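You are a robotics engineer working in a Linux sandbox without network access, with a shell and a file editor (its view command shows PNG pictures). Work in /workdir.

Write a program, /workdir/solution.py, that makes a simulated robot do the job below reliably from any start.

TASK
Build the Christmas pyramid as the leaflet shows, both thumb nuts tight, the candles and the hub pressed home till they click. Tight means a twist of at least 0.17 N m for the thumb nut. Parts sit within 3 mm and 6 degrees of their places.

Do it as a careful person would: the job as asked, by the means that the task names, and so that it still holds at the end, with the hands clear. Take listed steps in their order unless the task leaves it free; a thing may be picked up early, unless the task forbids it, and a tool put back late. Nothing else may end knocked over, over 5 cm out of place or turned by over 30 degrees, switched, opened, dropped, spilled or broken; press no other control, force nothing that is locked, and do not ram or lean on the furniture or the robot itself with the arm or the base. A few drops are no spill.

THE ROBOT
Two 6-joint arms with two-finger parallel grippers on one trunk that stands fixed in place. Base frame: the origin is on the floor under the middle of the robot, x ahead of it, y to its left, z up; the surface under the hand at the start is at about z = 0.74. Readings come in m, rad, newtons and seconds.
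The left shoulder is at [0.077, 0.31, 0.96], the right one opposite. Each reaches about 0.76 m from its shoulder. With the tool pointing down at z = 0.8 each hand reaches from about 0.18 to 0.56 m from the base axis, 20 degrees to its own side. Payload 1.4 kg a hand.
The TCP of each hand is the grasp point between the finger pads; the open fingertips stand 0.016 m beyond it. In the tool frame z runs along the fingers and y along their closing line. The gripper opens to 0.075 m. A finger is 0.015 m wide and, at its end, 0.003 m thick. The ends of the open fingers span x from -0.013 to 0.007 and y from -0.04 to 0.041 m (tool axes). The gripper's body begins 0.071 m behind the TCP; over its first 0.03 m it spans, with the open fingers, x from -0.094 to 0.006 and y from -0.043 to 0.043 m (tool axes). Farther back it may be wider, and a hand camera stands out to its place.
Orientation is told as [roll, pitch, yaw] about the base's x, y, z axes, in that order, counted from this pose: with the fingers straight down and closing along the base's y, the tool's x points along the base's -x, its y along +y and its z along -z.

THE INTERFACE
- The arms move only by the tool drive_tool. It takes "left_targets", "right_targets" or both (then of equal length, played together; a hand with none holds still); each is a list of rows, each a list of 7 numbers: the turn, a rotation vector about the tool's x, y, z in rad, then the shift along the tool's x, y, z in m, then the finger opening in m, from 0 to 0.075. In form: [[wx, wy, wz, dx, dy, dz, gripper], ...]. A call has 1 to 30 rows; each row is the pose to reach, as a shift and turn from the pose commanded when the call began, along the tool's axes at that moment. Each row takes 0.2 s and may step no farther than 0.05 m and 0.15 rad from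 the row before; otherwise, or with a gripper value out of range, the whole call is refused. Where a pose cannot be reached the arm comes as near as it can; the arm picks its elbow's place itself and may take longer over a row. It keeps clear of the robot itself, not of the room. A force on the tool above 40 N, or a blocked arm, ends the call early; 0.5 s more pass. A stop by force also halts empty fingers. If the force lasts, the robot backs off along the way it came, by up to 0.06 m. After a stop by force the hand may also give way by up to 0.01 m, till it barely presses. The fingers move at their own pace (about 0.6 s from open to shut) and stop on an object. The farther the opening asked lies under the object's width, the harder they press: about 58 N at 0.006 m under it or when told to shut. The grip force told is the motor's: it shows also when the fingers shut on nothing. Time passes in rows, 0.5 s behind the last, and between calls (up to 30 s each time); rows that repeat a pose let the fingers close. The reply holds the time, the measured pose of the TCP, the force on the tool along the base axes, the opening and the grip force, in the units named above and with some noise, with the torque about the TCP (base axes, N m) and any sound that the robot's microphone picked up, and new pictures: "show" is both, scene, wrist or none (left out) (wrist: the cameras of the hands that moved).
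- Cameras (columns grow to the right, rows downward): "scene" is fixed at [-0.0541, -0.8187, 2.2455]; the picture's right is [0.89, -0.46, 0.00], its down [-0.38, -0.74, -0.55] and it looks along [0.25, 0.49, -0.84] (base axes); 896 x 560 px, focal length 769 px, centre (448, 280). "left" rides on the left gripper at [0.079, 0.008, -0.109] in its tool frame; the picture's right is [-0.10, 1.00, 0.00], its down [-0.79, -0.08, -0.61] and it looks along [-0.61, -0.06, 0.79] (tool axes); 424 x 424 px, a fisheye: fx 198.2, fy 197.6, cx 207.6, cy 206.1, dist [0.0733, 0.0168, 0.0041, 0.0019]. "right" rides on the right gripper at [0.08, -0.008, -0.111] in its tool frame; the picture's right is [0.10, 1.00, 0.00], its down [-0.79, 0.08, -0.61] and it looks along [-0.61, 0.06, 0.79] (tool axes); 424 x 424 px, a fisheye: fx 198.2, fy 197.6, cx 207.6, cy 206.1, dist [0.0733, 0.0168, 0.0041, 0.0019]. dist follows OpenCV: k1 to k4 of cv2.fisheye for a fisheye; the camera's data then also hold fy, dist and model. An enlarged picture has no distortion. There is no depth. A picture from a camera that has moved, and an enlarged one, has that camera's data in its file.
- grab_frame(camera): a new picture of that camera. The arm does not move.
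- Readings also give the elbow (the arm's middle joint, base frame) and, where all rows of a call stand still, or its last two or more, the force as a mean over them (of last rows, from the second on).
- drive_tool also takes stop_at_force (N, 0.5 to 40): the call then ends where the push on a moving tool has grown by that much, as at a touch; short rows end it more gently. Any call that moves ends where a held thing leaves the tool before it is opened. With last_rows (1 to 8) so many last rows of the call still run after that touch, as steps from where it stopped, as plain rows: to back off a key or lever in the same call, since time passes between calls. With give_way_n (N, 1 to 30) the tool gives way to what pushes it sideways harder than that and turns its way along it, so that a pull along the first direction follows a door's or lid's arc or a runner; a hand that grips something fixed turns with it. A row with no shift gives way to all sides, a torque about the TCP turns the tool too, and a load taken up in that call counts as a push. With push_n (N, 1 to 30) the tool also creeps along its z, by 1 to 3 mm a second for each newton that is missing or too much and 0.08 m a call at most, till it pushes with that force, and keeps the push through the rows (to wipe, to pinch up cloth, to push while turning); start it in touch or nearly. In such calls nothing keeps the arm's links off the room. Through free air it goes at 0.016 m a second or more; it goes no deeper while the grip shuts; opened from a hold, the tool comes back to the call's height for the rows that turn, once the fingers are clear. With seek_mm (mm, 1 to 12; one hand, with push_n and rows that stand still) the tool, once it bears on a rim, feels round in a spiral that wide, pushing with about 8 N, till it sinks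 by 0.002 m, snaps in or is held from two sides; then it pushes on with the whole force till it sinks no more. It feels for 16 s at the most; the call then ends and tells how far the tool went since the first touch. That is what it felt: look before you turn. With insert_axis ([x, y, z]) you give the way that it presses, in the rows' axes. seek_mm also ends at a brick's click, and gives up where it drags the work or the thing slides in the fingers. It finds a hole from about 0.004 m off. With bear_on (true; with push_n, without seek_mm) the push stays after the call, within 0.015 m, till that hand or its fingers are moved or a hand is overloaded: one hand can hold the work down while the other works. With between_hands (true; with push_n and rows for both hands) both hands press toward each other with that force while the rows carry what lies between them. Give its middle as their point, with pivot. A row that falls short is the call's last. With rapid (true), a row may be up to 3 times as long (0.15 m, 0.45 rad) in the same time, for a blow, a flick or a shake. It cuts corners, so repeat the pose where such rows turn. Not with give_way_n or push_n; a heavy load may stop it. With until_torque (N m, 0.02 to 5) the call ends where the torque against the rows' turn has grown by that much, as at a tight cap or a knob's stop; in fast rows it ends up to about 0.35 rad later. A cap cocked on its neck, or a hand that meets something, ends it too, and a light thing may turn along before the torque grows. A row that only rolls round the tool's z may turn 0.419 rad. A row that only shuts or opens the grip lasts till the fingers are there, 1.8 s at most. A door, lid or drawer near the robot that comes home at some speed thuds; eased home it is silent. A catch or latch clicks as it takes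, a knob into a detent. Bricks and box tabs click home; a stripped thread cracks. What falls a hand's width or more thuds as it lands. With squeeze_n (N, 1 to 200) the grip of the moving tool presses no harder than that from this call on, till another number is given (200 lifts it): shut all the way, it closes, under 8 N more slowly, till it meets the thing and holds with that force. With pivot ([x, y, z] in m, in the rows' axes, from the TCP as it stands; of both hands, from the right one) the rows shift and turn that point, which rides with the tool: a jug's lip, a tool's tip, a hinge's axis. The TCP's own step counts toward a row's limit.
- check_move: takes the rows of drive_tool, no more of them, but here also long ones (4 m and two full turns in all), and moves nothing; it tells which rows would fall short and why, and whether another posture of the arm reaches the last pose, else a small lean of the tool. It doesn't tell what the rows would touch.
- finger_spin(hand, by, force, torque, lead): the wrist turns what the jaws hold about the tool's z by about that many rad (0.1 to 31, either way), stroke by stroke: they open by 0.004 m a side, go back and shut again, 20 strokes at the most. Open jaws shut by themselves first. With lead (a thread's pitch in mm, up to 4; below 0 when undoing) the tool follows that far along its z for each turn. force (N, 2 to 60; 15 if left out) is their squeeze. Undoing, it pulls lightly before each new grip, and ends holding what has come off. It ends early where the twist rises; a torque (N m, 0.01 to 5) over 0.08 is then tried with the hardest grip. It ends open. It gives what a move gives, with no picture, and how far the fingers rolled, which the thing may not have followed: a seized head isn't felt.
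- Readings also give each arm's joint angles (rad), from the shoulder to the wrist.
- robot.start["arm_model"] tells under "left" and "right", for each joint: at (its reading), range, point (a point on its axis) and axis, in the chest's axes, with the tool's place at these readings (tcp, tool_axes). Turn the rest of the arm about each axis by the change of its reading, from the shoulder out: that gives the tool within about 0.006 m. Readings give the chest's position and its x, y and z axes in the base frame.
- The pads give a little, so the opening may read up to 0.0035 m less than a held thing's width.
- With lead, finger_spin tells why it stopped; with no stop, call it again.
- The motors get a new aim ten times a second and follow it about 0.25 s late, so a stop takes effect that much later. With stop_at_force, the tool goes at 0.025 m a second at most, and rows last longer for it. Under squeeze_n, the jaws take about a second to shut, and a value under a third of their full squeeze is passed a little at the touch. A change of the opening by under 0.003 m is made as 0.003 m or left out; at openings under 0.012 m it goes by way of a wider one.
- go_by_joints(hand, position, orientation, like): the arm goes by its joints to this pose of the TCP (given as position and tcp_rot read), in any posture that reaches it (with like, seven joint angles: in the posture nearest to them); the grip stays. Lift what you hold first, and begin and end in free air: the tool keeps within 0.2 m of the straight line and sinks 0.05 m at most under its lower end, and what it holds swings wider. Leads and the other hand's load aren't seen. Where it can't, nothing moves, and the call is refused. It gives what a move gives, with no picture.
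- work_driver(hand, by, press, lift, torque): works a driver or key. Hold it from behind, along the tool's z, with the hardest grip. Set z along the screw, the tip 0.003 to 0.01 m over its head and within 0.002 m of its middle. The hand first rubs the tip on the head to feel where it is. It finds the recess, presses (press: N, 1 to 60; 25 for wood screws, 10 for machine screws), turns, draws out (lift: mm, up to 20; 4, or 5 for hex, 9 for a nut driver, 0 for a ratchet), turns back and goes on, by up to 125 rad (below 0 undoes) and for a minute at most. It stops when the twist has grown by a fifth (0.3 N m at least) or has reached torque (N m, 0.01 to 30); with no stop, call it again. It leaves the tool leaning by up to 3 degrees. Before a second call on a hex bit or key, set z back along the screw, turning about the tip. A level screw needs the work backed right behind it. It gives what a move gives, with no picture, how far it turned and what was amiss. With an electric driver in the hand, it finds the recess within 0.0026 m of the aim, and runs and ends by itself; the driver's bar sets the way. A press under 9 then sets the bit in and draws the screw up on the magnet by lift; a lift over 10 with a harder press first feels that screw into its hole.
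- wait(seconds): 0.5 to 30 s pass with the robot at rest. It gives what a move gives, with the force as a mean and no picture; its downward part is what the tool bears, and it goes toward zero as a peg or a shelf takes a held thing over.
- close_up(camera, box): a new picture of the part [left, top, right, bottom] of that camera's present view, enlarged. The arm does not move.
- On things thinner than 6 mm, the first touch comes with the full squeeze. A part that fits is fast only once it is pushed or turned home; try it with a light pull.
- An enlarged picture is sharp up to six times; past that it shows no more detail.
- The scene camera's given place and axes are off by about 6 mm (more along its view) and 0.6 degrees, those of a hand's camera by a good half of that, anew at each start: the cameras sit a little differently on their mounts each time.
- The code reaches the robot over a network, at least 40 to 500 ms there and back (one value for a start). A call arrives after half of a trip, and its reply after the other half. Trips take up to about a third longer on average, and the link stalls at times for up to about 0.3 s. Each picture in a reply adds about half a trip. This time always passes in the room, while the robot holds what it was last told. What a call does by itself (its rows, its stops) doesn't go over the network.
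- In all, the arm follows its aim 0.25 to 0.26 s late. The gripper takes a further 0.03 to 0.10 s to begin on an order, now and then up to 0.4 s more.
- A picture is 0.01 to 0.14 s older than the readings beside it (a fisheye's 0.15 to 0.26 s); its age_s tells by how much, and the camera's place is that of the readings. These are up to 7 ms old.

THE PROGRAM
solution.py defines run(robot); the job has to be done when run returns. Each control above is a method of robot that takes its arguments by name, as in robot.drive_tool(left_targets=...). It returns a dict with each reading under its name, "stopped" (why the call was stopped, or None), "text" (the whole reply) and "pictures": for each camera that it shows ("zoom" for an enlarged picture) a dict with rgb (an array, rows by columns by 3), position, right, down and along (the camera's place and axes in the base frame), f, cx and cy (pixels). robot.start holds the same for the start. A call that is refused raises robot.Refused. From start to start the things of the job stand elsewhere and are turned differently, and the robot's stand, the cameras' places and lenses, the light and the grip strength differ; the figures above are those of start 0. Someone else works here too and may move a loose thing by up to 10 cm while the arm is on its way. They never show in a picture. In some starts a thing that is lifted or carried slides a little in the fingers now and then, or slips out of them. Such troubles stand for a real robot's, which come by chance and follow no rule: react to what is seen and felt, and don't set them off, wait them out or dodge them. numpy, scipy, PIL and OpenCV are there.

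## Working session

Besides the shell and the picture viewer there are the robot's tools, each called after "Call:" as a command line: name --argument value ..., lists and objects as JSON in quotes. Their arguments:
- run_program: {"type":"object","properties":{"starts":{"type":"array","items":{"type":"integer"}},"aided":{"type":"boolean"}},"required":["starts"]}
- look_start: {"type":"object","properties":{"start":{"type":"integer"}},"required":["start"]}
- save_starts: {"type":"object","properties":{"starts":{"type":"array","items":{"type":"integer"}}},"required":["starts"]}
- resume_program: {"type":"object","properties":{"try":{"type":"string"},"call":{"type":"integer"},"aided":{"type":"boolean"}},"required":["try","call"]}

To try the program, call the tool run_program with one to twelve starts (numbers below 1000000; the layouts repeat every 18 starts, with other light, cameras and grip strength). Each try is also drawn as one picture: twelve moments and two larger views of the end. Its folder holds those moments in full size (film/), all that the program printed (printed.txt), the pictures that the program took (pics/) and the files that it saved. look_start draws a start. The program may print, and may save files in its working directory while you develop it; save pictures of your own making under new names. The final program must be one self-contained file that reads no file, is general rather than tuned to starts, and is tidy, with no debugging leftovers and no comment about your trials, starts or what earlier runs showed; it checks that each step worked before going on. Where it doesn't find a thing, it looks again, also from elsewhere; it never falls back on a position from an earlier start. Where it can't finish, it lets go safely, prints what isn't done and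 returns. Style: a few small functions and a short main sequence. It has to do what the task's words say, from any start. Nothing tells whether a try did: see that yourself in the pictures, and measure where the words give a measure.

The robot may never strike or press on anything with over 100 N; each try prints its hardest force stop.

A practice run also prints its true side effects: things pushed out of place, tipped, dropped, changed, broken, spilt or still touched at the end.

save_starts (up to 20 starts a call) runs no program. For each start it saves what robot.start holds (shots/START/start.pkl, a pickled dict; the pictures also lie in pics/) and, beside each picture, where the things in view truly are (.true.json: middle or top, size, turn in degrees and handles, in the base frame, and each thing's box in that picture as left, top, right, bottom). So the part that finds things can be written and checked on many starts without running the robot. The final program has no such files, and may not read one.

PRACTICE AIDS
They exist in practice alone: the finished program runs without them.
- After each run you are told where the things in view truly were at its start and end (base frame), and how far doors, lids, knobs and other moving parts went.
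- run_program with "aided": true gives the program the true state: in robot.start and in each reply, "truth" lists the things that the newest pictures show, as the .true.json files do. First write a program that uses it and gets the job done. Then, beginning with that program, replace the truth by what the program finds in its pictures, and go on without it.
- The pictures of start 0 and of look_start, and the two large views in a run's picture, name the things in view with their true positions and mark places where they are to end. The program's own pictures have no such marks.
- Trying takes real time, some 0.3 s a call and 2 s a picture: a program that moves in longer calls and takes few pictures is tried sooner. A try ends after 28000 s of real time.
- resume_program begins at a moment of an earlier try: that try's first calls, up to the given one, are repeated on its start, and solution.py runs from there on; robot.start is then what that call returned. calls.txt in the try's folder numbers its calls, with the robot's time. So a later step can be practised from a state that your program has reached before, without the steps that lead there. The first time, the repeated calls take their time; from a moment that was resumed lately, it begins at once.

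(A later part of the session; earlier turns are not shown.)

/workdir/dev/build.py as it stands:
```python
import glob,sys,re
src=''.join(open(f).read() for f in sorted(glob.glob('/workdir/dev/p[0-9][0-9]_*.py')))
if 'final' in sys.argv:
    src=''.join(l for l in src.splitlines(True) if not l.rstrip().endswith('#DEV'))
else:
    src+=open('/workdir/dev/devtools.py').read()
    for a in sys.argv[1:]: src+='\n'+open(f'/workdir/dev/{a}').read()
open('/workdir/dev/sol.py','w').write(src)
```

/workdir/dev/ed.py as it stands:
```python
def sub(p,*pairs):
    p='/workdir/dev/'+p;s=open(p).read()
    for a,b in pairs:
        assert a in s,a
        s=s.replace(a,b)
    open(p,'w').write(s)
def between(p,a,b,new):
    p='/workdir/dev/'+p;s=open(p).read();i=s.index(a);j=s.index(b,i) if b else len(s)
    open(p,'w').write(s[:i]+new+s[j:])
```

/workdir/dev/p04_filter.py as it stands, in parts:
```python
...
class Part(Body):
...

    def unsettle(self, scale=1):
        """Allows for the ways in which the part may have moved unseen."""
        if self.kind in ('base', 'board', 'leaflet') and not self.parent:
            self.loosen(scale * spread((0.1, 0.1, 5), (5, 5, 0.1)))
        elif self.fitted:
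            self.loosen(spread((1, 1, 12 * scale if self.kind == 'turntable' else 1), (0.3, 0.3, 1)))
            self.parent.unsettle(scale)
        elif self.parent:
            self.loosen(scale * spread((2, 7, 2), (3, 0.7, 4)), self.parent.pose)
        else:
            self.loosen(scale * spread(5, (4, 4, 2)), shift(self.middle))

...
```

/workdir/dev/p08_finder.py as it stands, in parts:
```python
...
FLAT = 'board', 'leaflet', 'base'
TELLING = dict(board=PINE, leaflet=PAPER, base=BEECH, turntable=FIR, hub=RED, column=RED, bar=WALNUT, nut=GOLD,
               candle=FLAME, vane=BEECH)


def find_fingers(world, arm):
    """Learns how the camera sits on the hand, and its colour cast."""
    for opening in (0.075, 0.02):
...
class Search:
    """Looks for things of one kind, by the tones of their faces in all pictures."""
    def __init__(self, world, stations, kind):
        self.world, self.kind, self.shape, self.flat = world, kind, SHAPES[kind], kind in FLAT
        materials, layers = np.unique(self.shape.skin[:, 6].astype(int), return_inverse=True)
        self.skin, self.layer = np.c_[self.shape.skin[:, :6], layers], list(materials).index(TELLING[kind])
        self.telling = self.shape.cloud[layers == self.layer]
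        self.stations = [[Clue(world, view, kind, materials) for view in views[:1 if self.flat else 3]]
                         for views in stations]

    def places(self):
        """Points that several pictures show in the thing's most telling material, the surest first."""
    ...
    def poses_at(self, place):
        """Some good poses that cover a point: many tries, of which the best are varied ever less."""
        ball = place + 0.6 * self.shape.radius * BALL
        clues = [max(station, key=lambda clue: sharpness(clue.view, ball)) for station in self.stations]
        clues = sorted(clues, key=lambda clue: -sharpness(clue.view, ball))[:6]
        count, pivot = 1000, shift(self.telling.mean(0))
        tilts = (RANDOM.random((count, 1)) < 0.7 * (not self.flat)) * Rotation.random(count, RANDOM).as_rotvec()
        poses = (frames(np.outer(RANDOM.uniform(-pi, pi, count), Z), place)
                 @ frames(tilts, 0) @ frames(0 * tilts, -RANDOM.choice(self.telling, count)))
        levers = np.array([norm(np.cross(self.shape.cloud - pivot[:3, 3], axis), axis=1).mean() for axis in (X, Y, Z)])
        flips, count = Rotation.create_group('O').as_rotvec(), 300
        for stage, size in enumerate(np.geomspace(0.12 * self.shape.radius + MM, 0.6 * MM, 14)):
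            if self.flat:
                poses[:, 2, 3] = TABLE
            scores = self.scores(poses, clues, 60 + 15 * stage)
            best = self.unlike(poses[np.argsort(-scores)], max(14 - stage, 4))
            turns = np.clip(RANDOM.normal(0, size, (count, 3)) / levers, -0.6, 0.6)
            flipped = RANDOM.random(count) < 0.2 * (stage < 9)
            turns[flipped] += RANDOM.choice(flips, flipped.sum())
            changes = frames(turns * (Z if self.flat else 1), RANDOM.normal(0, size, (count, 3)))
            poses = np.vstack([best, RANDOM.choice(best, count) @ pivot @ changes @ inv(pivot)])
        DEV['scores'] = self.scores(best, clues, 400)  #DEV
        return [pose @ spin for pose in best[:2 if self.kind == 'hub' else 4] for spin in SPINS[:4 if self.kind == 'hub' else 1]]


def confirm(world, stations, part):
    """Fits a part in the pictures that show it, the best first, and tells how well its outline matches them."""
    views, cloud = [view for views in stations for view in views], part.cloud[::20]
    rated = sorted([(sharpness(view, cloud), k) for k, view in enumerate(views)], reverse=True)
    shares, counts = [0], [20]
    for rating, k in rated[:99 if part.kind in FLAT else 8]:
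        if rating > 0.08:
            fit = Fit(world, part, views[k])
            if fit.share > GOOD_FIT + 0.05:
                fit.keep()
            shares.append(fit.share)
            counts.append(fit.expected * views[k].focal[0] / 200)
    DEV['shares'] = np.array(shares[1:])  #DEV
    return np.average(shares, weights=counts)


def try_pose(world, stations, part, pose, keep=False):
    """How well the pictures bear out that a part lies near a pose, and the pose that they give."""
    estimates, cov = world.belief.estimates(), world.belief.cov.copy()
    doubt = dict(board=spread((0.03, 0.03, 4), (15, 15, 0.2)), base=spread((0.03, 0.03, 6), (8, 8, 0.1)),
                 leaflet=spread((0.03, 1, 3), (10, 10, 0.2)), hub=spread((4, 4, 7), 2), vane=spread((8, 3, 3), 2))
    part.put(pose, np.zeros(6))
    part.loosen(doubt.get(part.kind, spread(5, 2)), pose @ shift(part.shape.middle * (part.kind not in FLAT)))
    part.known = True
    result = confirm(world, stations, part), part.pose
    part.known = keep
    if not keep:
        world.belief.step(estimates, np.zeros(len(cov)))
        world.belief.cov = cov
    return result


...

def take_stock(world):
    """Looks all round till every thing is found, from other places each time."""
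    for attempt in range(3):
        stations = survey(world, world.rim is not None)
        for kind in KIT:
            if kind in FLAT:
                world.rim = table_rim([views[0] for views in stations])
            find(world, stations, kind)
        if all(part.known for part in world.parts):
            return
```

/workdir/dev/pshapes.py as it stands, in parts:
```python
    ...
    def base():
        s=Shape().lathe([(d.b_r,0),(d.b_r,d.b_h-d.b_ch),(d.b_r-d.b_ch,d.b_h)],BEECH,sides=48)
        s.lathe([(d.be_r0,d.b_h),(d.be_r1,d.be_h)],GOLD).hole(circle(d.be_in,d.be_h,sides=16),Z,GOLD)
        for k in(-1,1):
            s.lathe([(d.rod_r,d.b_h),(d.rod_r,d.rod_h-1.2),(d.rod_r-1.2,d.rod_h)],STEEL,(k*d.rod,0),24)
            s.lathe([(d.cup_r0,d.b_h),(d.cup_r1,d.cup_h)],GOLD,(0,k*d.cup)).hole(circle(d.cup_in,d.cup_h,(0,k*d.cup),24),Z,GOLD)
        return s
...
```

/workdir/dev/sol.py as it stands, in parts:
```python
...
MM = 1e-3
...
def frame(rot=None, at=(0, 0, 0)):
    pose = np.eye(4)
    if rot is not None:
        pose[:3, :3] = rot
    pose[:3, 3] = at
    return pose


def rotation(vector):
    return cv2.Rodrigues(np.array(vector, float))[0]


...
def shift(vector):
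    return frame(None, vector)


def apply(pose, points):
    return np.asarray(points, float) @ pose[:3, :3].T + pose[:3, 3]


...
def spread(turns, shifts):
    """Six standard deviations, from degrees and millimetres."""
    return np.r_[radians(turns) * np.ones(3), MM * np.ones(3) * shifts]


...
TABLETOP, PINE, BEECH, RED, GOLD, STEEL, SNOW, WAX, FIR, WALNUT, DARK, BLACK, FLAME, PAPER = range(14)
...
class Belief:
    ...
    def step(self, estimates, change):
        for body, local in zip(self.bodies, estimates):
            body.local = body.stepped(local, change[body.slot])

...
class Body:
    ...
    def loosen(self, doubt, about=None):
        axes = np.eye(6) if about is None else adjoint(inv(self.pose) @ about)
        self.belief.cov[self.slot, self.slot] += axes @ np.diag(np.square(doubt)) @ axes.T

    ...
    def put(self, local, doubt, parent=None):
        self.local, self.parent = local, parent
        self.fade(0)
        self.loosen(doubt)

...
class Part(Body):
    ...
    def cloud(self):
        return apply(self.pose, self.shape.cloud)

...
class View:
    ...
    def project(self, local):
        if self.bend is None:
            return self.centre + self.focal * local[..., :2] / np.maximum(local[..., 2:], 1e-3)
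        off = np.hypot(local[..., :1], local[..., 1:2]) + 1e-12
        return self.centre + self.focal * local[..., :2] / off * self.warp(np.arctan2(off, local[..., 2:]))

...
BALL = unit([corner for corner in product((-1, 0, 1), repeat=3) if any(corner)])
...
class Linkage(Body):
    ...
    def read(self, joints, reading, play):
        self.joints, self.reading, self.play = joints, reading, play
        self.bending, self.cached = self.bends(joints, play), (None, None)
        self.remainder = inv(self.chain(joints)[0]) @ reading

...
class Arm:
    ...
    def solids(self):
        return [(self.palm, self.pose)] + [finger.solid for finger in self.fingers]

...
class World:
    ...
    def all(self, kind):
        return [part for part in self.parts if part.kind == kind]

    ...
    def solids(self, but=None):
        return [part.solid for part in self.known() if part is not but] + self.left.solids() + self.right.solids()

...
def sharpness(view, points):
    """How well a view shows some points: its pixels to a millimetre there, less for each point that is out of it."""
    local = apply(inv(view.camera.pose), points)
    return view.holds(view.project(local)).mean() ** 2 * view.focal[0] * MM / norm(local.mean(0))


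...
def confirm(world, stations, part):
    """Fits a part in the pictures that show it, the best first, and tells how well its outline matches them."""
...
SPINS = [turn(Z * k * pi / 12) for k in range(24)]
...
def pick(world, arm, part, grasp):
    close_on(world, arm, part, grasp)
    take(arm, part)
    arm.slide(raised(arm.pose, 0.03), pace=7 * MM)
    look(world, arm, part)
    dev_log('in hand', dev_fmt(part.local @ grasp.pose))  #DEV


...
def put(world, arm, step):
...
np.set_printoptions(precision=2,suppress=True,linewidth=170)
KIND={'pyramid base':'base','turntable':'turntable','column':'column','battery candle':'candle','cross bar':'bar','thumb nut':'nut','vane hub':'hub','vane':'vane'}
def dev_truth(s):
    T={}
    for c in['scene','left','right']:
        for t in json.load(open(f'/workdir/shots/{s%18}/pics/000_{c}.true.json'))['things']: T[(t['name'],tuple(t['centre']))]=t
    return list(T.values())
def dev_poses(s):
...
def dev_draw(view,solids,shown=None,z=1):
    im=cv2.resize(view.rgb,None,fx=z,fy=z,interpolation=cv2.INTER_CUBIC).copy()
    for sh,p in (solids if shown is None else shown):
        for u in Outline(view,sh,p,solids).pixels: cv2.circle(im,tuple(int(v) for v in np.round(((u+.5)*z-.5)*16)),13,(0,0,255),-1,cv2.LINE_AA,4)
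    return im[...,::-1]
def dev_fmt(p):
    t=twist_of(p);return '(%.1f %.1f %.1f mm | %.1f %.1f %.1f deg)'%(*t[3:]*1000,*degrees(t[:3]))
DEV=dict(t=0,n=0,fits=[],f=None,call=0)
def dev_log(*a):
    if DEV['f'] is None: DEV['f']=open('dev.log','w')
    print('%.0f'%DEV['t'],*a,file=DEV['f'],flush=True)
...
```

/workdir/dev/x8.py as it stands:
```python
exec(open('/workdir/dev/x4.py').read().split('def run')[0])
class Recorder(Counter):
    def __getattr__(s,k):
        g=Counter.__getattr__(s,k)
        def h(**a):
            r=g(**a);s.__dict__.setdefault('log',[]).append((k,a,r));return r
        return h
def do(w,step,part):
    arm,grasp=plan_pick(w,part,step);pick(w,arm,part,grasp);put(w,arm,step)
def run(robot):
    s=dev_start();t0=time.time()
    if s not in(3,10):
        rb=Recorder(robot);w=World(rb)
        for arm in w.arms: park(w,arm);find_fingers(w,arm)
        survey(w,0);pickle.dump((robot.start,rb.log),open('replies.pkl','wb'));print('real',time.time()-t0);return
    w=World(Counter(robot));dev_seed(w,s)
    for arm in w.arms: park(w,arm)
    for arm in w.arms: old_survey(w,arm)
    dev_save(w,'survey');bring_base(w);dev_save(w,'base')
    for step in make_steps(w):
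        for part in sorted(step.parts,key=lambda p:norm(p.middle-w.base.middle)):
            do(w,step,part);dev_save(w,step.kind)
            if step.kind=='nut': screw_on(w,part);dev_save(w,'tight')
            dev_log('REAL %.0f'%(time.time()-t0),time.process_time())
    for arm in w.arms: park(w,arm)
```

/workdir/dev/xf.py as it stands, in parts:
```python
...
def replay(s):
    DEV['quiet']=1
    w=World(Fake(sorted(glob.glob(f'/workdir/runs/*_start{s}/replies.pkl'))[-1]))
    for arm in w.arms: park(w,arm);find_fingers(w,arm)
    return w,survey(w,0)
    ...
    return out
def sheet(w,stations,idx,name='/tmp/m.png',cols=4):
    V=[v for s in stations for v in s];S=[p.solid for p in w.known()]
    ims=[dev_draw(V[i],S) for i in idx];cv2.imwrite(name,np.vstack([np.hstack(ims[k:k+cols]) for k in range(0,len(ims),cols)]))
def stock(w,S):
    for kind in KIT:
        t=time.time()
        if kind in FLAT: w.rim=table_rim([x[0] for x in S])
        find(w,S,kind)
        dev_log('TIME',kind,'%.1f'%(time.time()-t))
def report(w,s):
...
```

```bash
cd /tmp/f; export PYTHONPATH=$PYTHONPATH:/workdir/dev; cat > l.py <<'E'
exec(open('/workdir/dev/xf.py').read())
for k in KIND:
    print(k,[(s,t['tilt'],int(t['centre'][2]*1000-740)) for s in range(18) for t in dev_truth(s) if t['name']==k and (t['tilt'] or k=='thumb nut' and t['centre'][2]<.76)])
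print([t for t in dev_truth(2) if t['name']=='thumb nut'])
ims=[]
for s in (2,6,14,17,13,15,16,11):
    w,S=replay(s)
    for k,P in dev_poses(s):
        if k=='base': w.base.known=True;w.base.put(P,spread((.02,.02,.5),(1,1,.1)));confirm(w,S,w.base)
    t=min([t for t in dev_truth(s) if t['name']=='thumb nut'],key=lambda t:t['centre'][2]-t['tilt'])
    V=sorted([v for st in S for v in st],key=lambda v:-sharpness(v,t['centre']+.012*BALL))[:5];row=[]
    for v in V:
        c=v.project(apply(inv(v.camera.pose),t['centre']));row.append(cv2.resize(cv2.getRectSubPix(v.rgb,(80,80),tuple(map(float,c))),(200,200),interpolation=cv2.INTER_CUBIC))
    cv2.putText(row[0],'%d %d'%(s,t['tilt']),(3,20),0,.7,(0,0,0),2);ims.append(np.vstack(row))
cv2.imwrite('/tmp/m.png',np.hstack(ims)[...,::-1])
E
python3 l.py
```

```text
pyramid base []
turntable [(1, 15, 66), (2, 16, 67), (4, 17, 67), (8, 17, 67), (11, 18, 68), (12, 16, 67), (14, 17, 67), (17, 17, 67)]
column []
battery candle []
cross bar [(0, 15, 17), (4, 180, 5), (6, 12, 20), (9, 11, 18)]
thumb nut [(0, 90, 12), (2, 0, 13), (6, 180, 12), (6, 90, 12), (7, 90, 12), (7, 90, 13), (11, 90, 13), (13, 90, 12), (14, 180, 12), (15, 0, 13), (15, 90, 12), (16, 90, 13), (17, 137, 13)]
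vane hub [(2, 29, 35), (5, 30, 35), (6, 30, 35), (14, 31, 35), (17, 33, 36)]
vane [(1, 11, 10), (2, 162, 11), (7, 31, 14), (8, 30, 14), (9, 136, 11), (13, 164, 11), (13, 33, 14)]
[{'name': 'thumb nut', 'centre': [0.584, -0.035, 0.753], 'size': [0.024, 0.024, 0.025], 'yaw': -2.0, 'tilt': 0, 'foot_top_z': [0.74, 0.765]}, {'name': 'thumb nut', 'centre': [0.591, -0.209, 0.768], 'size': [0.024, 0.024, 0.025], 'yaw': -73.0, 'tilt': 0, 'foot_top_z': [0.756, 0.781], 'box': [183, 218, 195, 230]}]
```

View /tmp/m.png

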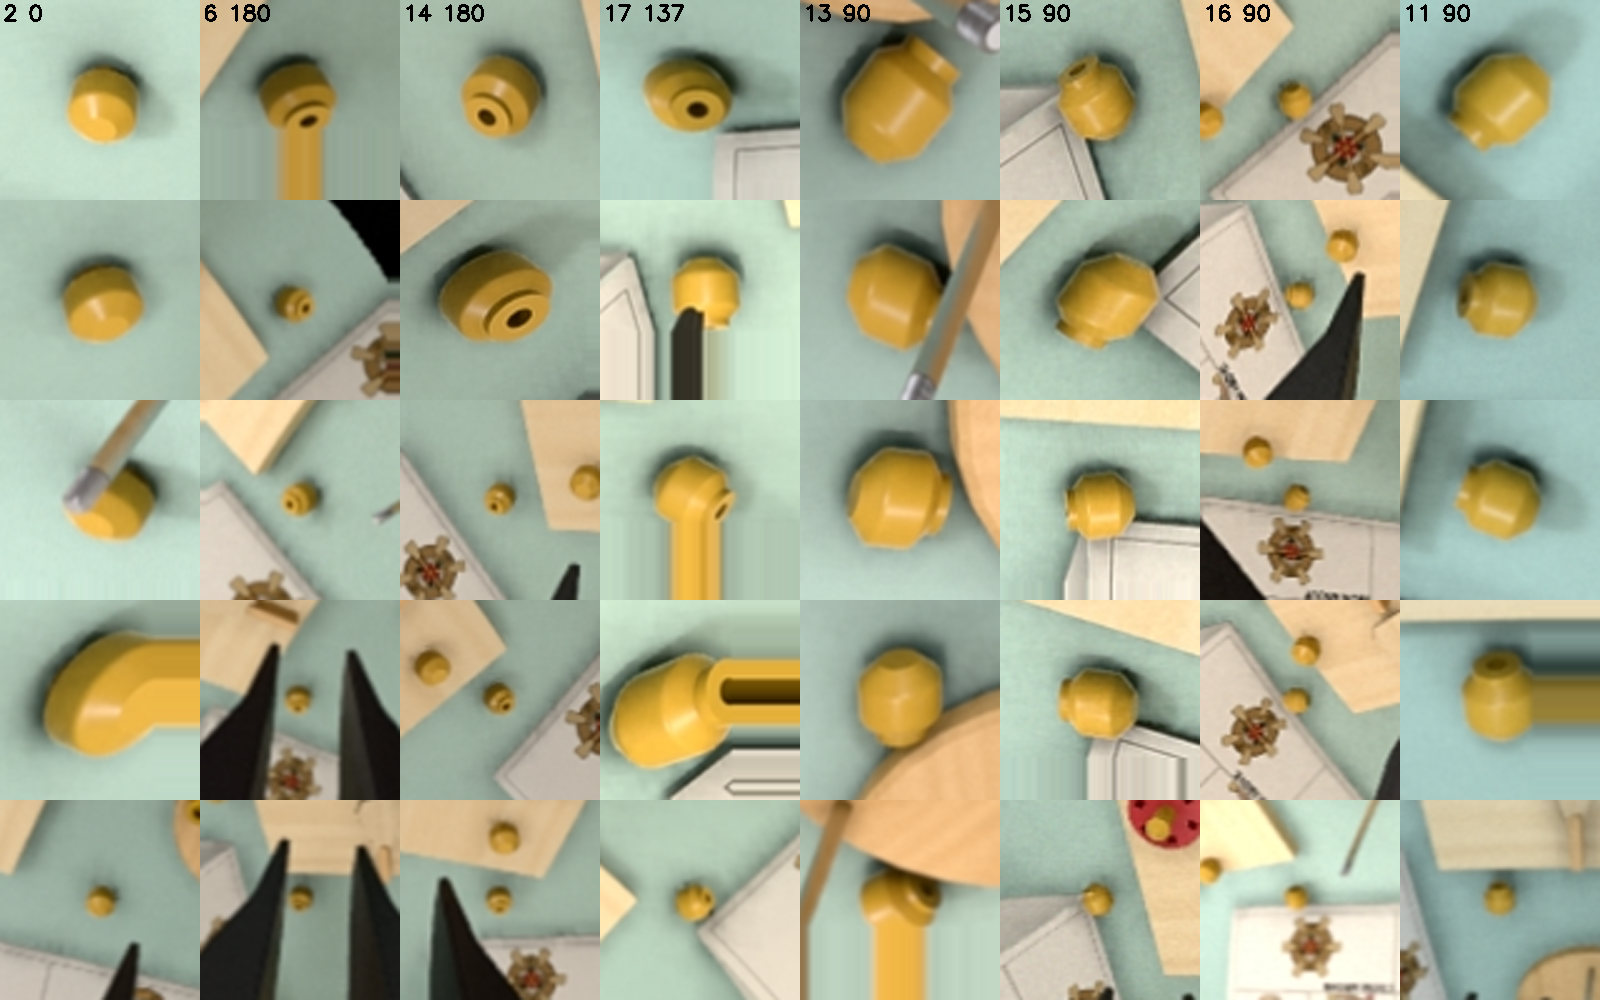

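```bash
cd /workdir/dev; export PYTHONPATH=$PYTHONPATH:/workdir/dev
python3 - <<'E'
from ed import *
sub('p08_finder.py',("""        return [pose @ spin for pose in best[:2 if self.kind == 'hub' else 4] for spin in SPINS[:4 if self.kind == 'hub' else 1]]
""","""        return [best[0] @ spin for spin in SPINS[:4]] if self.kind == 'hub' else list(best)

    def levelled(self, pose):
        \"\"\"The pose made upright, about the telling part and without turning the x axis aside.\"\"\"
        pivot = shift(self.telling.mean(0))
        return frame(rotation(Z * np.arctan2(pose[1, 0], pose[0, 0])), (pose @ pivot)[:3, 3]) @ inv(pivot)

    def best_match(self, part, poses):
        \"\"\"The match, pose and doubt of the guess that the edges bear out best; an upright one gets a start.\"\"\"
        def tried(pose, level):
            doubt = DOUBTS.get(self.kind, spread(5, 2)) * np.where(level, (0.1, 0.1, 1, 1, 1, 1), 1)
            for _ in range(2):
                match, pose = try_pose(self.world, self.views, part, pose, doubt)
                if match < 0.5:
                    break
            DEV['tried'].append('%.2f/%.0f' % (match, degrees(np.arccos(pose[2, 2].clip(-1, 1)))))  #DEV
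            return match + 0.02 * level, pose, doubt

        DEV['tried'] = []  #DEV
        guesses = sorted([tried(pose, False) for pose in poses], key=lambda guess: -guess[0])
        guesses += [tried(self.levelled(guess[1]), True) for guess in guesses[:2] if not self.flat]
        return max(guesses, key=lambda guess: guess[0])
"""),
("""               candle=FLAME, vane=BEECH)
""","""               candle=FLAME, vane=BEECH)
DOUBTS = dict(board=spread((0.03, 0.03, 4), (15, 15, 0.2)), base=spread((0.03, 0.03, 6), (8, 8, 0.1)),
              leaflet=spread((0.03, 1, 3), (10, 10, 0.2)), hub=spread((4, 4, 7), 2), vane=spread((8, 3, 3), 2),
              nut=spread(10, 2))
"""),
("        self.stations = [[Clue","        self.views = [view for views in stations for view in views]\n        self.stations = [[Clue"),
("def confirm(world, stations, part):","def confirm(world, views, part):"),
("    views, cloud = [view for views in stations for view in views], part.cloud[::20]\n","    cloud = part.cloud[::20]\n"))
between('p08_finder.py','def try_pose','def take_stock','''def try_pose(world, views, part, pose, doubt, keep=False):
    """How well the pictures bear out that a part lies near a pose, and the pose that they give."""
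    estimates, cov = world.belief.estimates(), world.belief.cov.copy()
    part.put(pose, np.zeros(6))
    part.loosen(doubt, pose @ shift(part.shape.middle * (part.kind not in FLAT)))
    part.known = True
    result = confirm(world, views, part), part.pose
    part.known = keep
    if not keep:
        world.belief.step(estimates, np.zeros(len(cov)))
        world.belief.cov = cov
    return result


def find(world, stations, kind):
    """Tries likely places for the missing parts of a kind; a fair match counts only if no good one turns up."""
    missing, fair = [part for part in world.all(kind) if not part.known], []

    def is_new(point):
        return all(norm(part.cloud - point, axis=1).min() > 6 * MM for part in world.all(kind) if part.known)

    def accept(match, pose, doubt):
        if missing and match > 0.62 and is_new(apply(pose, search.telling.mean(0))):
            try_pose(world, search.views, missing.pop(0), pose, doubt, keep=True)
            dev_log('ACCEPT', kind, '%.2f' % match, apply(pose, search.shape.middle) * 1000)  #DEV

    search = Search(world, stations, kind)
    for place in islice(filter(is_new, search.places()), 2 * len(missing) + 6):
        fair.append(search.best_match(missing[0], search.poses_at(place)))
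        dev_log('place', kind, place * 1000, DEV['scores'], *DEV['tried'])  #DEV
        if fair[-1][0] > 0.72:
            accept(*fair.pop())
        if not missing:
            return
    for guess in sorted(fair, key=lambda guess: -guess[0]):
        accept(*guess)


''')
E
python3 build.py x8.py; cd /tmp/f; cat > all.sh <<'E'
mkdir -p A B; (cd A; python3 ../$1 0 1 2 21 4 5 6 7 8 > ../a.txt 2>&1) & (cd B; python3 ../$1 9 28 11 12 13 14 15 16 17 > ../b.txt 2>&1); wait; cat a.txt b.txt
E
cat > t.py <<'E'
exec(open('/workdir/dev/xf.py').read())
import sys
for s in map(int,sys.argv[1:]):
    t=time.time();w,S=replay(s);dev_log('START',s);stock(w,S);report(w,s)
print(time.time()-t)
sheet(w,S,[0,6,7,8,18,24,25,26,27,28,29,30])
E
bash all.sh t.py
```

```text
start 0 median 2.4 unknown [] 
    vane [ 458. -311.] d [-0. -2. -2.] tilt 6/0 dyaw 0
start 1 median 1.7 unknown [] 
    vane [ 417. -170.] d [-2. -1.  0.] tilt 11/0 dyaw -0
start 2 median 1.8 unknown [] 
    vane [ 417. -170.] d [-1. -1. -0.] tilt 11/0 dyaw 0 
    vane [ 485. -170.] d [-0. -1. -0.] tilt 8/0 dyaw 0
start 21 median 1.8 unknown [] 
    vane [ 412. -178.] d [-1. -1. -0.] tilt 10/0 dyaw 0 
    vane [ 480. -185.] d [-1. -1. -0.] tilt 6/0 dyaw 0
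start 4 median 1.3 unknown [] 
    bar [335. 380.] d [-1.  2. -0.] tilt 1/180 dyaw 0 
    vane [ 415. -160.] d [-1. -1. -0.] tilt 10/0 dyaw -0 
    vane [ 483. -158.] d [-1. -1. -0.] tilt 7/0 dyaw -0
start 5 median 1.7 unknown [] 
    bar [333. 246.] d [0. 1. 1.] tilt 8/0 dyaw 0 
    vane [ 423. -195.] d [-1. -1.  0.] tilt 8/0 dyaw 1 
    vane [ 411. -297.] d [-0. -1. -0.] tilt 7/0 dyaw 1
start 6 median 2.8 unknown ['bar', 'vane', 'vane', 'vane', 'vane', 'vane', 'vane', 'candle', 'candle'] 
    column [536. 290.] d [67.  1.  1.] tilt 2/0 dyaw -0 
    cross bar MISSING 
    vane MISSING 
    vane MISSING 
    vane MISSING 
    vane MISSING 
    vane MISSING 
    vane MISSING 
    battery candle MISSING 
    battery candle MISSING 
    hub [ 652. -193.] d [ 2. -2. -1.] tilt 30/30 dyaw -6
start 7 median 1.8 unknown ['nut'] 
    vane [ 467. -170.] d [-2. -1.  0.] tilt 11/0 dyaw -0 
    vane [ 535. -170.] d [-0. -1.  0.] tilt 7/0 dyaw 0 
    vane [ 535. -272.] d [-0. -2. -0.] tilt 8/0 dyaw 0 
    nut [602. -51.] d [ 1. -0. -1.] tilt 3/90 dyaw 0 
    nut [ 565. -381.] d [ 38. 330.  -2.] tilt 3/90 dyaw 0
start 8 median 1.8 unknown [] 
    vane [ 409. -190.] d [-1. -1.  0.] tilt 10/0 dyaw -0 
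    vane [ 477. -193.] d [-0. -1. -0.] tilt 7/0 dyaw -0
17.564237117767334
start 9 median 1.9 unknown [] 
    vane [ 417. -117.] d [-2. -2.  1.] tilt 12/0 dyaw -0 
    vane [ 485. -119.] d [-1. -1.  0.] tilt 9/0 dyaw -0 
    vane [ 483. -221.] d [-0. -1.  0.] tilt 8/0 dyaw 0
start 28 median 1.7 unknown [] 
    vane [ 364. -275.] d [-2. -1.  0.] tilt 13/0 dyaw 1 
    vane [ 430. -171.] d [-2. -1. -0.] tilt 10/0 dyaw 1 
    vane [ 497. -169.] d [ 0. -1. -0.] tilt 7/0 dyaw 1 
    vane [ 500. -271.] d [-0. -2. -1.] tilt 9/0 dyaw 1
start 11 median 1.7 unknown [] 
    bar [386. 193.] d [-1.  1.  0.] tilt 8/0 dyaw 0 
    vane [ 440. -224.] d [-1. -0. -1.] tilt 5/0 dyaw 0 
    vane [ 507. -231.] d [ 0. -1. -1.] tilt 4/0 dyaw 0 
    vane [ 497. -332.] d [-1. -2. -1.] tilt 5/0 dyaw -0 
    nut [ 581. -153.] d [ 2.  0. -3.] tilt 2/90 dyaw -0
start 12 median 1.9 unknown [] 
    vane [ 411. -350.] d [-2. -1. -0.] tilt 7/0 dyaw 1 
    vane [ 551. -254.] d [-0. -1. -0.] tilt 8/0 dyaw -0 
    vane [ 547. -356.] d [-0. -2. -1.] tilt 7/0 dyaw -0
start 13 median 2.0 unknown ['hub', 'vane', 'vane', 'vane', 'vane', 'vane', 'vane', 'candle', 'candle'] 
    column [427.  95.] d [67.  2.  0.] tilt 2/0 dyaw -0 
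    vane MISSING 
    vane MISSING 
    vane MISSING 
    vane MISSING 
    vane MISSING 
    vane MISSING 
    battery candle MISSING 
    battery candle MISSING 
    vane hub MISSING
start 14 median 1.6 unknown [] 
    vane [ 465. -156.] d [-1. -1.  1.] tilt 11/0 dyaw 0 
    vane [ 533. -164.] d [-0. -1. -0.] tilt 7/0 dyaw 1 
    vane [ 521. -265.] d [-0. -1.  0.] tilt 6/0 dyaw 1 
    nut [ 685. -155.] d [ 2. -1. -0.] tilt 8/180 dyaw 0
start 15 median 1.9 unknown [] 
    vane [ 417. -120.] d [-1. -1.  0.] tilt 10/0 dyaw 0 
    vane [ 485. -120.] d [-0. -1. -0.] tilt 8/0 dyaw -0 
    vane [ 485. -222.] d [-0. -2. -0.] tilt 7/0 dyaw 0 
    nut [ 637. -148.] d [ 1. -2.  0.] tilt 41/90 dyaw 0
start 16 median 2.2 unknown [] 
    vane [ 454. -198.] d [-2. -1. -0.] tilt 11/0 dyaw 0 
    vane [516. -92.] d [-0. -1. -0.] tilt 12/0 dyaw -1 
    vane [ 522. -194.] d [-1. -2. -1.] tilt 9/0 dyaw 0 
    nut [679. -63.] d [ 1. -1. -3.] tilt 6/90 dyaw 0
start 17 median 1.4 unknown [] 
    vane [ 438. -185.] d [-0. -1.  0.] tilt 5/0 dyaw 0
20.014307498931885
```

```bash
cd /tmp/f; awk '/START 6/,/START 7/' A/dev.log | grep -v "see v\|miss\|travel" | cut -c1-190 | head -50; awk '/START 7/,/START 8/' A/dev.log | grep "nut\|vane" | cut -c1-190; awk '/START 13/,/START 14/' B/dev.log | grep -v "see v\|miss\|travel" | cut -c1-190 | head -24
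```

```text
98 START 6
98 place base [472.97 115.37 741.24] [1.23 1.24 1.2  1.  ] 0.78/0 0.79/0 0.51/0 0.78/0
98 ACCEPT base 0.79 [448.37 119.87 801.99]
98 TIME base 2.1
98 place board [599.7 -52.1 746.1] [5.56 2.96 3.54] 0.79/0 0.21/0 0.17/0
98 ACCEPT board 0.79 [ 497.06 -134.39  747.8 ]
98 place board [ 434.16 -137.39  748.37] [5.55 3.81 3.21] 0.79/0 0.30/0 0.18/0
98 ACCEPT board 0.79 [ 497.25 -134.79  747.75]
98 TIME board 1.6
98 place leaflet [722.09  18.76 742.45] [1.86 1.21 0.81 0.62] 0.81/1 0.29/0 0.25/0 0.45/2
98 ACCEPT leaflet 0.81 [813.95 117.66 870.15]
98 TIME leaflet 0.6
98 place turntable [537.17 388.96 774.07] [2.17 2.02 1.92 1.73] 0.09/22 0.08/60 0.15/37 0.10/117 0.09/0 0.06/0
98 place turntable [589.19 364.86 776.97] [2.45 1.92 2.05 1.45] 0.31/19 0.14/63 0.16/60 0.15/113 0.27/0 0.10/0
98 place turntable [625.7    5.99 745.64] [0.01 0.   0.   0.  ] 0.31/144 0.23/90 0.37/108 0.48/119 0.37/0 0.38/0
98 place turntable [ 658.94 -145.81  744.85] [-0.25 -0.13 -0.45 -0.09] 0.17/9 0.19/93 0.16/111 0.41/39 0.29/0 0.29/0
98 place turntable [607.97 432.34 753.62] [2.41 1.33 0.99 1.24] 0.75/0 0.22/110 0.37/45 0.44/47 0.75/0 0.75/0
98 ACCEPT turntable 0.77 [573.33 393.92 813.58]
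98 TIME turntable 4.4
98 place hub [ 639.6  -220.4   759.83] [3.64 2.36 2.44 2.06] 0.80/30 0.80/30 0.80/30 0.80/30 0.44/0 0.43/0
98 ACCEPT hub 0.80 [ 649.24 -197.49  773.88]
98 TIME hub 1.0
98 place column [537.32 285.59 774.97] [3.64 3.11 2.31 2.35] 0.34/71 0.58/3 0.24/133 0.22/120 0.58/3 0.24/0
98 place column [597.83 283.94 805.2 ] [3.16 3.45 2.82] 0.33/83 0.68/1 0.18/124 0.67/1 0.23/0
98 place column [597.12 282.88 760.31] [3.31 3.12 2.4  2.5 ] 0.34/76 0.67/179 0.36/132 0.16/79 0.66/2 0.23/0
98 place column [542.67 291.07 797.53] [3.53 3.21 2.72 2.25] 0.34/72 0.57/3 0.30/134 0.28/73 0.60/3 0.22/0
98 place column [538.1  284.58 751.61] [2.59 2.51 1.93 1.93] 0.36/76 0.61/177 0.21/133 0.21/57 0.59/3 0.25/0
98 place column [605.53 288.22 783.35] [3.58 3.67 2.52 2.52] 0.32/76 0.68/179 0.17/105 0.22/122 0.66/1 0.24/0
98 place column [611.56 295.01 748.49] [3.08 3.   2.4 ] 0.32/104 0.67/2 0.17/82 0.67/2 0.22/0
98 place column [585.19 279.14 778.92] [3.46 3.18 2.9  2.53] 0.33/104 0.66/2 0.33/112 0.30/36 0.67/1 0.25/0
98 place column [556.68 294.49 741.87] [3.48 2.41 2.34 1.81] 0.33/76 0.32/30 0.23/41 0.24/76 0.23/0 0.58/3
98 place column [515.22 284.23 782.73] [3.29 2.84 2.2  1.79] 0.34/76 0.61/177 0.32/20 0.11/85 0.61/3 0.25/0
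98 ACCEPT column 0.69 [602.96 288.32 789.45]
98 ACCEPT column 0.69 [602.55 288.39 789.41]
98 TIME column 5.3
98 place bar [531.29 -57.63 757.52] [0. 0. 0. 0.] 0.31/49 0.20/85 0.18/96 0.24/52 0.13/0 0.30/0
98 place bar [ 453.32 -166.59  758.74] [ 0.    0.03 -0.01 -0.47] 0.10/179 0.30/172 0.14/3 0.38/70 0.20/0 0.23/0
98 place bar [ 520.34 -149.24  764.07] [0. 0. 0. 0.] 0.11/160 0.22/50 0.19/70 0.16/116 0.13/0 0.09/0
98 place bar [532.18 298.82 756.14] [1.41 1.33 1.24 1.33] 0.06/163 0.07/117 0.06/161 0.07/36 0.06/0 0.06/0
98 place bar [464.03 -40.21 757.98] [-0.   -0.02 -0.03 -0.53] 0.18/172 0.21/178 0.13/178 0.38/73 0.18/0 0.30/0
98 place bar [393.61 -44.14 758.59] [ 0.   -0.16 -0.43 -0.61] 0.15/179 0.25/174 0.26/105 0.24/80 0.18/0 0.22/0
98 place bar [461.88 309.2  796.18] [1.53 1.56 1.36 1.41] 0.06/160 0.07/117 0.05/57 0.07/154 0.06/0 0.07/0
98 place bar [ 384.67 -150.98  756.73] [0. 0. 0. 0.] 0.11/157 0.23/179 0.09/100 0.22/160 0.21/0 0.20/0
98 TIME bar 3.5
98 place nut [624.11  -0.04 754.3 ] [4.09 3.89 3.77 3.91] 0.76/153 0.74/151 0.71/135 0.77/176 0.75/3 0.74/4
98 ACCEPT nut 0.77 [630.53   0.46 749.86]
98 place nut [530.98 -70.53 757.65] [1.6  1.51 1.33 1.56] 0.32/93 0.40/72 0.38/158 0.38/125 0.36/0 0.42/0
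98 place nut [531.31 -48.31 762.33] [2.   2.08 1.82 1.68] 0.44/66 0.46/86 0.40/138 0.41/97 0.41/2 0.39/0
98 place nut [ 453.76 -163.97  758.57] [1.05 0.82 0.95 0.79] 0.41/74 0.33/109 0.42/89 0.31/97 0.30/0 0.33/3
98 place nut [464.04 309.88 798.64] [2.4  2.38 2.52 2.4 ] 0.09/109 0.15/85 0.16/83 0.12/54 0.13/0 0.15/0
9 place nut [622.87 -49.89 745.02] [4.03 3.81 4.05 3.87] 0.70/111 0.72/138 0.75/80 0.74/130 0.73/3 0.73/3
9 ACCEPT nut 0.75 [614.42 -50.7  751.23]
9 place nut [ 545.43 -259.45  759.83] [1.33 1.43 1.46 1.49] 0.32/102 0.44/127 0.36/54 0.35/85 0.40/1 0.32/0
9 place nut [ 478.18 -145.25  756.77] [1.01 0.93 1.22 0.77] 0.42/66 0.32/117 0.41/89 0.35/78 0.36/1 0.28/0
9 place nut [ 545.39 -237.86  759.16] [1.64 1.5  1.54 1.47] 0.44/82 0.34/133 0.42/108 0.35/23 0.45/2 0.38/0
9 place nut [ 543.9  -131.7   761.77] [1.37 1.44 1.28 1.25] 0.41/99 0.42/97 0.30/171 0.43/111 0.37/0 0.42/0
9 place nut [ 363.66 -276.46  753.08] [1.82 1.66 1.97 1.73] 0.37/93 0.31/109 0.35/91 0.39/75 0.37/0 0.34/0
9 place nut [ 543.08 -153.02  765.15] [1.33 1.27 1.62 1.05] 0.37/50 0.35/94 0.39/163 0.37/137 0.41/1 0.43/0
9 place nut [ 384.09 -112.34  753.09] [0.75 0.97 0.58 0.58] 0.34/104 0.33/130 0.29/165 0.34/25 0.28/0 0.28/0
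9 place nut [492.99 214.59 801.65] [-1.1  -1.2  -1.15 -1.25] 0.27/129 0.26/121 0.23/63 0.23/76 0.24/0 0.22/0
9 place nut [ 478.49 -261.39  757.05] [1.02 1.03 0.98 0.75] 0.39/41 0.34/134 0.37/133 0.38/23 0.32/0 0.37/0
9 TIME nut 4.9
9 place vane [ 357.71 -271.4   758.14] [1.31 0.9  0.97 0.86] 0.68/151 0.35/127 0.25/113 0.81/32 0.62/12 0.61/13
9 ACCEPT vane 0.81 [ 380.35 -281.68  751.9 ]
9 place vane [ 389.06 -113.89  763.13] [0.73 0.44 0.29 0.47] 0.81/0 0.73/174 0.40/164 0.81/0 0.81/0 0.81/0
9 ACCEPT vane 0.83 [ 390.52 -151.67  761.03]
9 place vane [ 480.79 -142.9   760.78] [0.47 0.49 0.32 0.32] 0.79/12 0.69/157 0.43/99 0.39/90 0.77/10 0.77/10
9 ACCEPT vane 0.79 [ 477.67 -171.81  761.94]
9 place vane [ 477.44 -264.45  765.94] [0.49 0.53 0.43 0.39] 0.65/174 0.75/1 0.50/156 0.64/131 0.75/1 0.75/1
9 ACCEPT vane 0.77 [ 479.85 -274.17  761.58]
9 place vane [ 543.29 -247.91  771.77] [0.54 0.6  0.48 0.38] 0.76/7 0.63/171 0.53/156 0.42/148 0.76/7 0.77/7
9 ACCEPT vane 0.79 [ 547.26 -273.95  762.16]
9 place vane [ 544.52 -151.46  770.26] [0.59 0.32 0.41 0.3 ] 0.75/7 0.63/173 0.49/103 0.43/67 0.75/6 0.75/6
9 ACCEPT vane 0.77 [ 546.94 -171.39  762.2 ]
9 TIME vane 4.0
75 START 13
75 place base [ 446.82 -127.24  742.06] [1.43 1.46 1.22 1.4 ] 0.80/0 0.80/0 0.51/0 0.52/0
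75 ACCEPT base 0.80 [437.48 -72.5  801.98]
75 TIME base 2.4
75 place board [480.02 138.81 748.81] [4.3  2.24 3.15] 0.70/0 0.13/0 0.15/0
75 place board [406.58  81.62 741.6 ] [3.93 3.02 1.93 2.45] 0.71/0 0.15/0 0.44/0 0.13/0
75 place board [509.86  56.17 748.  ] [4.   2.68 3.07] 0.71/0 0.15/0 0.22/0
75 place board [ 383.83 -234.23  755.92] [5.34 3.73 3.38] 0.81/0 0.14/0 0.44/0
75 ACCEPT board 0.81 [ 404.81 -324.58  748.27]
75 place board [396.51 173.98 752.8 ] [4.29 3.41 2.58] 0.70/0 0.13/0 0.43/0
75 place board [305.8  140.03 750.57] [4.42 2.7  2.89 2.58] 0.70/0 0.15/0 0.16/0 0.33/0
75 place board [512.33 249.6  753.68] [4.35 2.98 2.93] 0.70/0 0.28/0 0.32/0
75 place board [327.99 229.19 753.94] [4.56 3.77 3.44 3.43] 0.71/0 0.13/0 0.14/0 0.35/0
75 place board [ 460.79 -378.98  749.89] [5.07 3.38 3.43] 0.81/0 0.16/0 0.15/0
75 ACCEPT board 0.81 [ 404.67 -324.85  748.25]
75 TIME board 6.3
75 place leaflet [633.09  -9.73 795.49] [1.95 1.48 1.14 0.93] 0.80/2 0.27/0 0.22/0 0.38/1
75 ACCEPT leaflet 0.80 [ 675.58 -130.94  868.67]
75 TIME leaflet 0.6
75 place turntable [436.15 193.56 775.45] [2.59 2.11 2.11] 0.14/21 0.20/26 0.29/47 0.73/1 0.23/0
75 ACCEPT turntable 0.75 [459.85 200.29 812.67]
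75 TIME turntable 1.7
75 place hub [485.68  91.03 763.53] [2.39 2.33 1.81 1.88] 0.17/66 0.16/66 0.16/66 0.19/66 0.15/0 0.15/0
75 place hub [428.68  90.74 775.88] [2.34 2.37 2.28 2.23] 0.16/21 0.15/21 0.16/21 0.16/21 0.15/0 0.16/0
```

```bash
cd /workdir/dev; export PYTHONPATH=$PYTHONPATH:/workdir/dev; python3 - <<'E'
from ed import *
sub('p08_finder.py',("        return all(norm(part.cloud - point, axis=1).min() > 6 * MM for part in world.all(kind) if part.known)",
"        return not any(part.known and part.surrounds(point) for part in world.all(kind))"))
sub('p04_filter.py',("    def unsettle(","""    def surrounds(self, point):
        offset = apply(inv(self.pose), point) - self.shape.middle
        return (np.abs(offset) < np.ptp(self.shape.cloud, axis=0) / 2 + 4 * MM).all()

    def unsettle("""))
E
python3 build.py x8.py; cd /tmp/f; cat > u.py <<'E'
exec(open('/workdir/dev/xf.py').read())
w,S=replay(28);stock(w,S);report(w,28);V=[v for s in S for v in s]
P=sorted(w.all('vane'),key=lambda p:p.pose[2,2]);ims=[]
for p in P[:2]:
    print(p.middle,dev_fmt(inv(frame(rotation(Z*np.arctan2(p.pose[1,0],p.pose[0,0])),(0,0,.756)))@p.pose));row=[]
    for v in sorted(V,key=lambda v:-sharpness(v,p.cloud[::20]))[:4]:
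        c=v.project(apply(inv(v.camera.pose),p.middle));im=dev_draw(v,w.solids(),[p.solid],2)
        row.append(cv2.getRectSubPix(np.ascontiguousarray(im),(440,440),tuple(map(float,2*c))))
    ims.append(np.hstack(row))
cv2.imwrite('/tmp/m.png',np.vstack(ims))
E
python3 u.py
```

```text
start 28 median 1.4 unknown [] 
    vane [ 430. -171.] d [-2. -1. -0.] tilt 10/0 dyaw 1 
    vane [ 497. -169.] d [ 0. -1. -0.] tilt 7/0 dyaw 1 
    vane [ 500. -271.] d [-0. -2. -1.] tilt 9/0 dyaw 1
[ 0.43 -0.17  0.76] (144.0 418.6 -0.2 mm | -9.8 0.1 0.0 deg)
[ 0.5  -0.27  0.76] (244.7 487.8 -0.3 mm | -8.9 0.7 0.1 deg)
```

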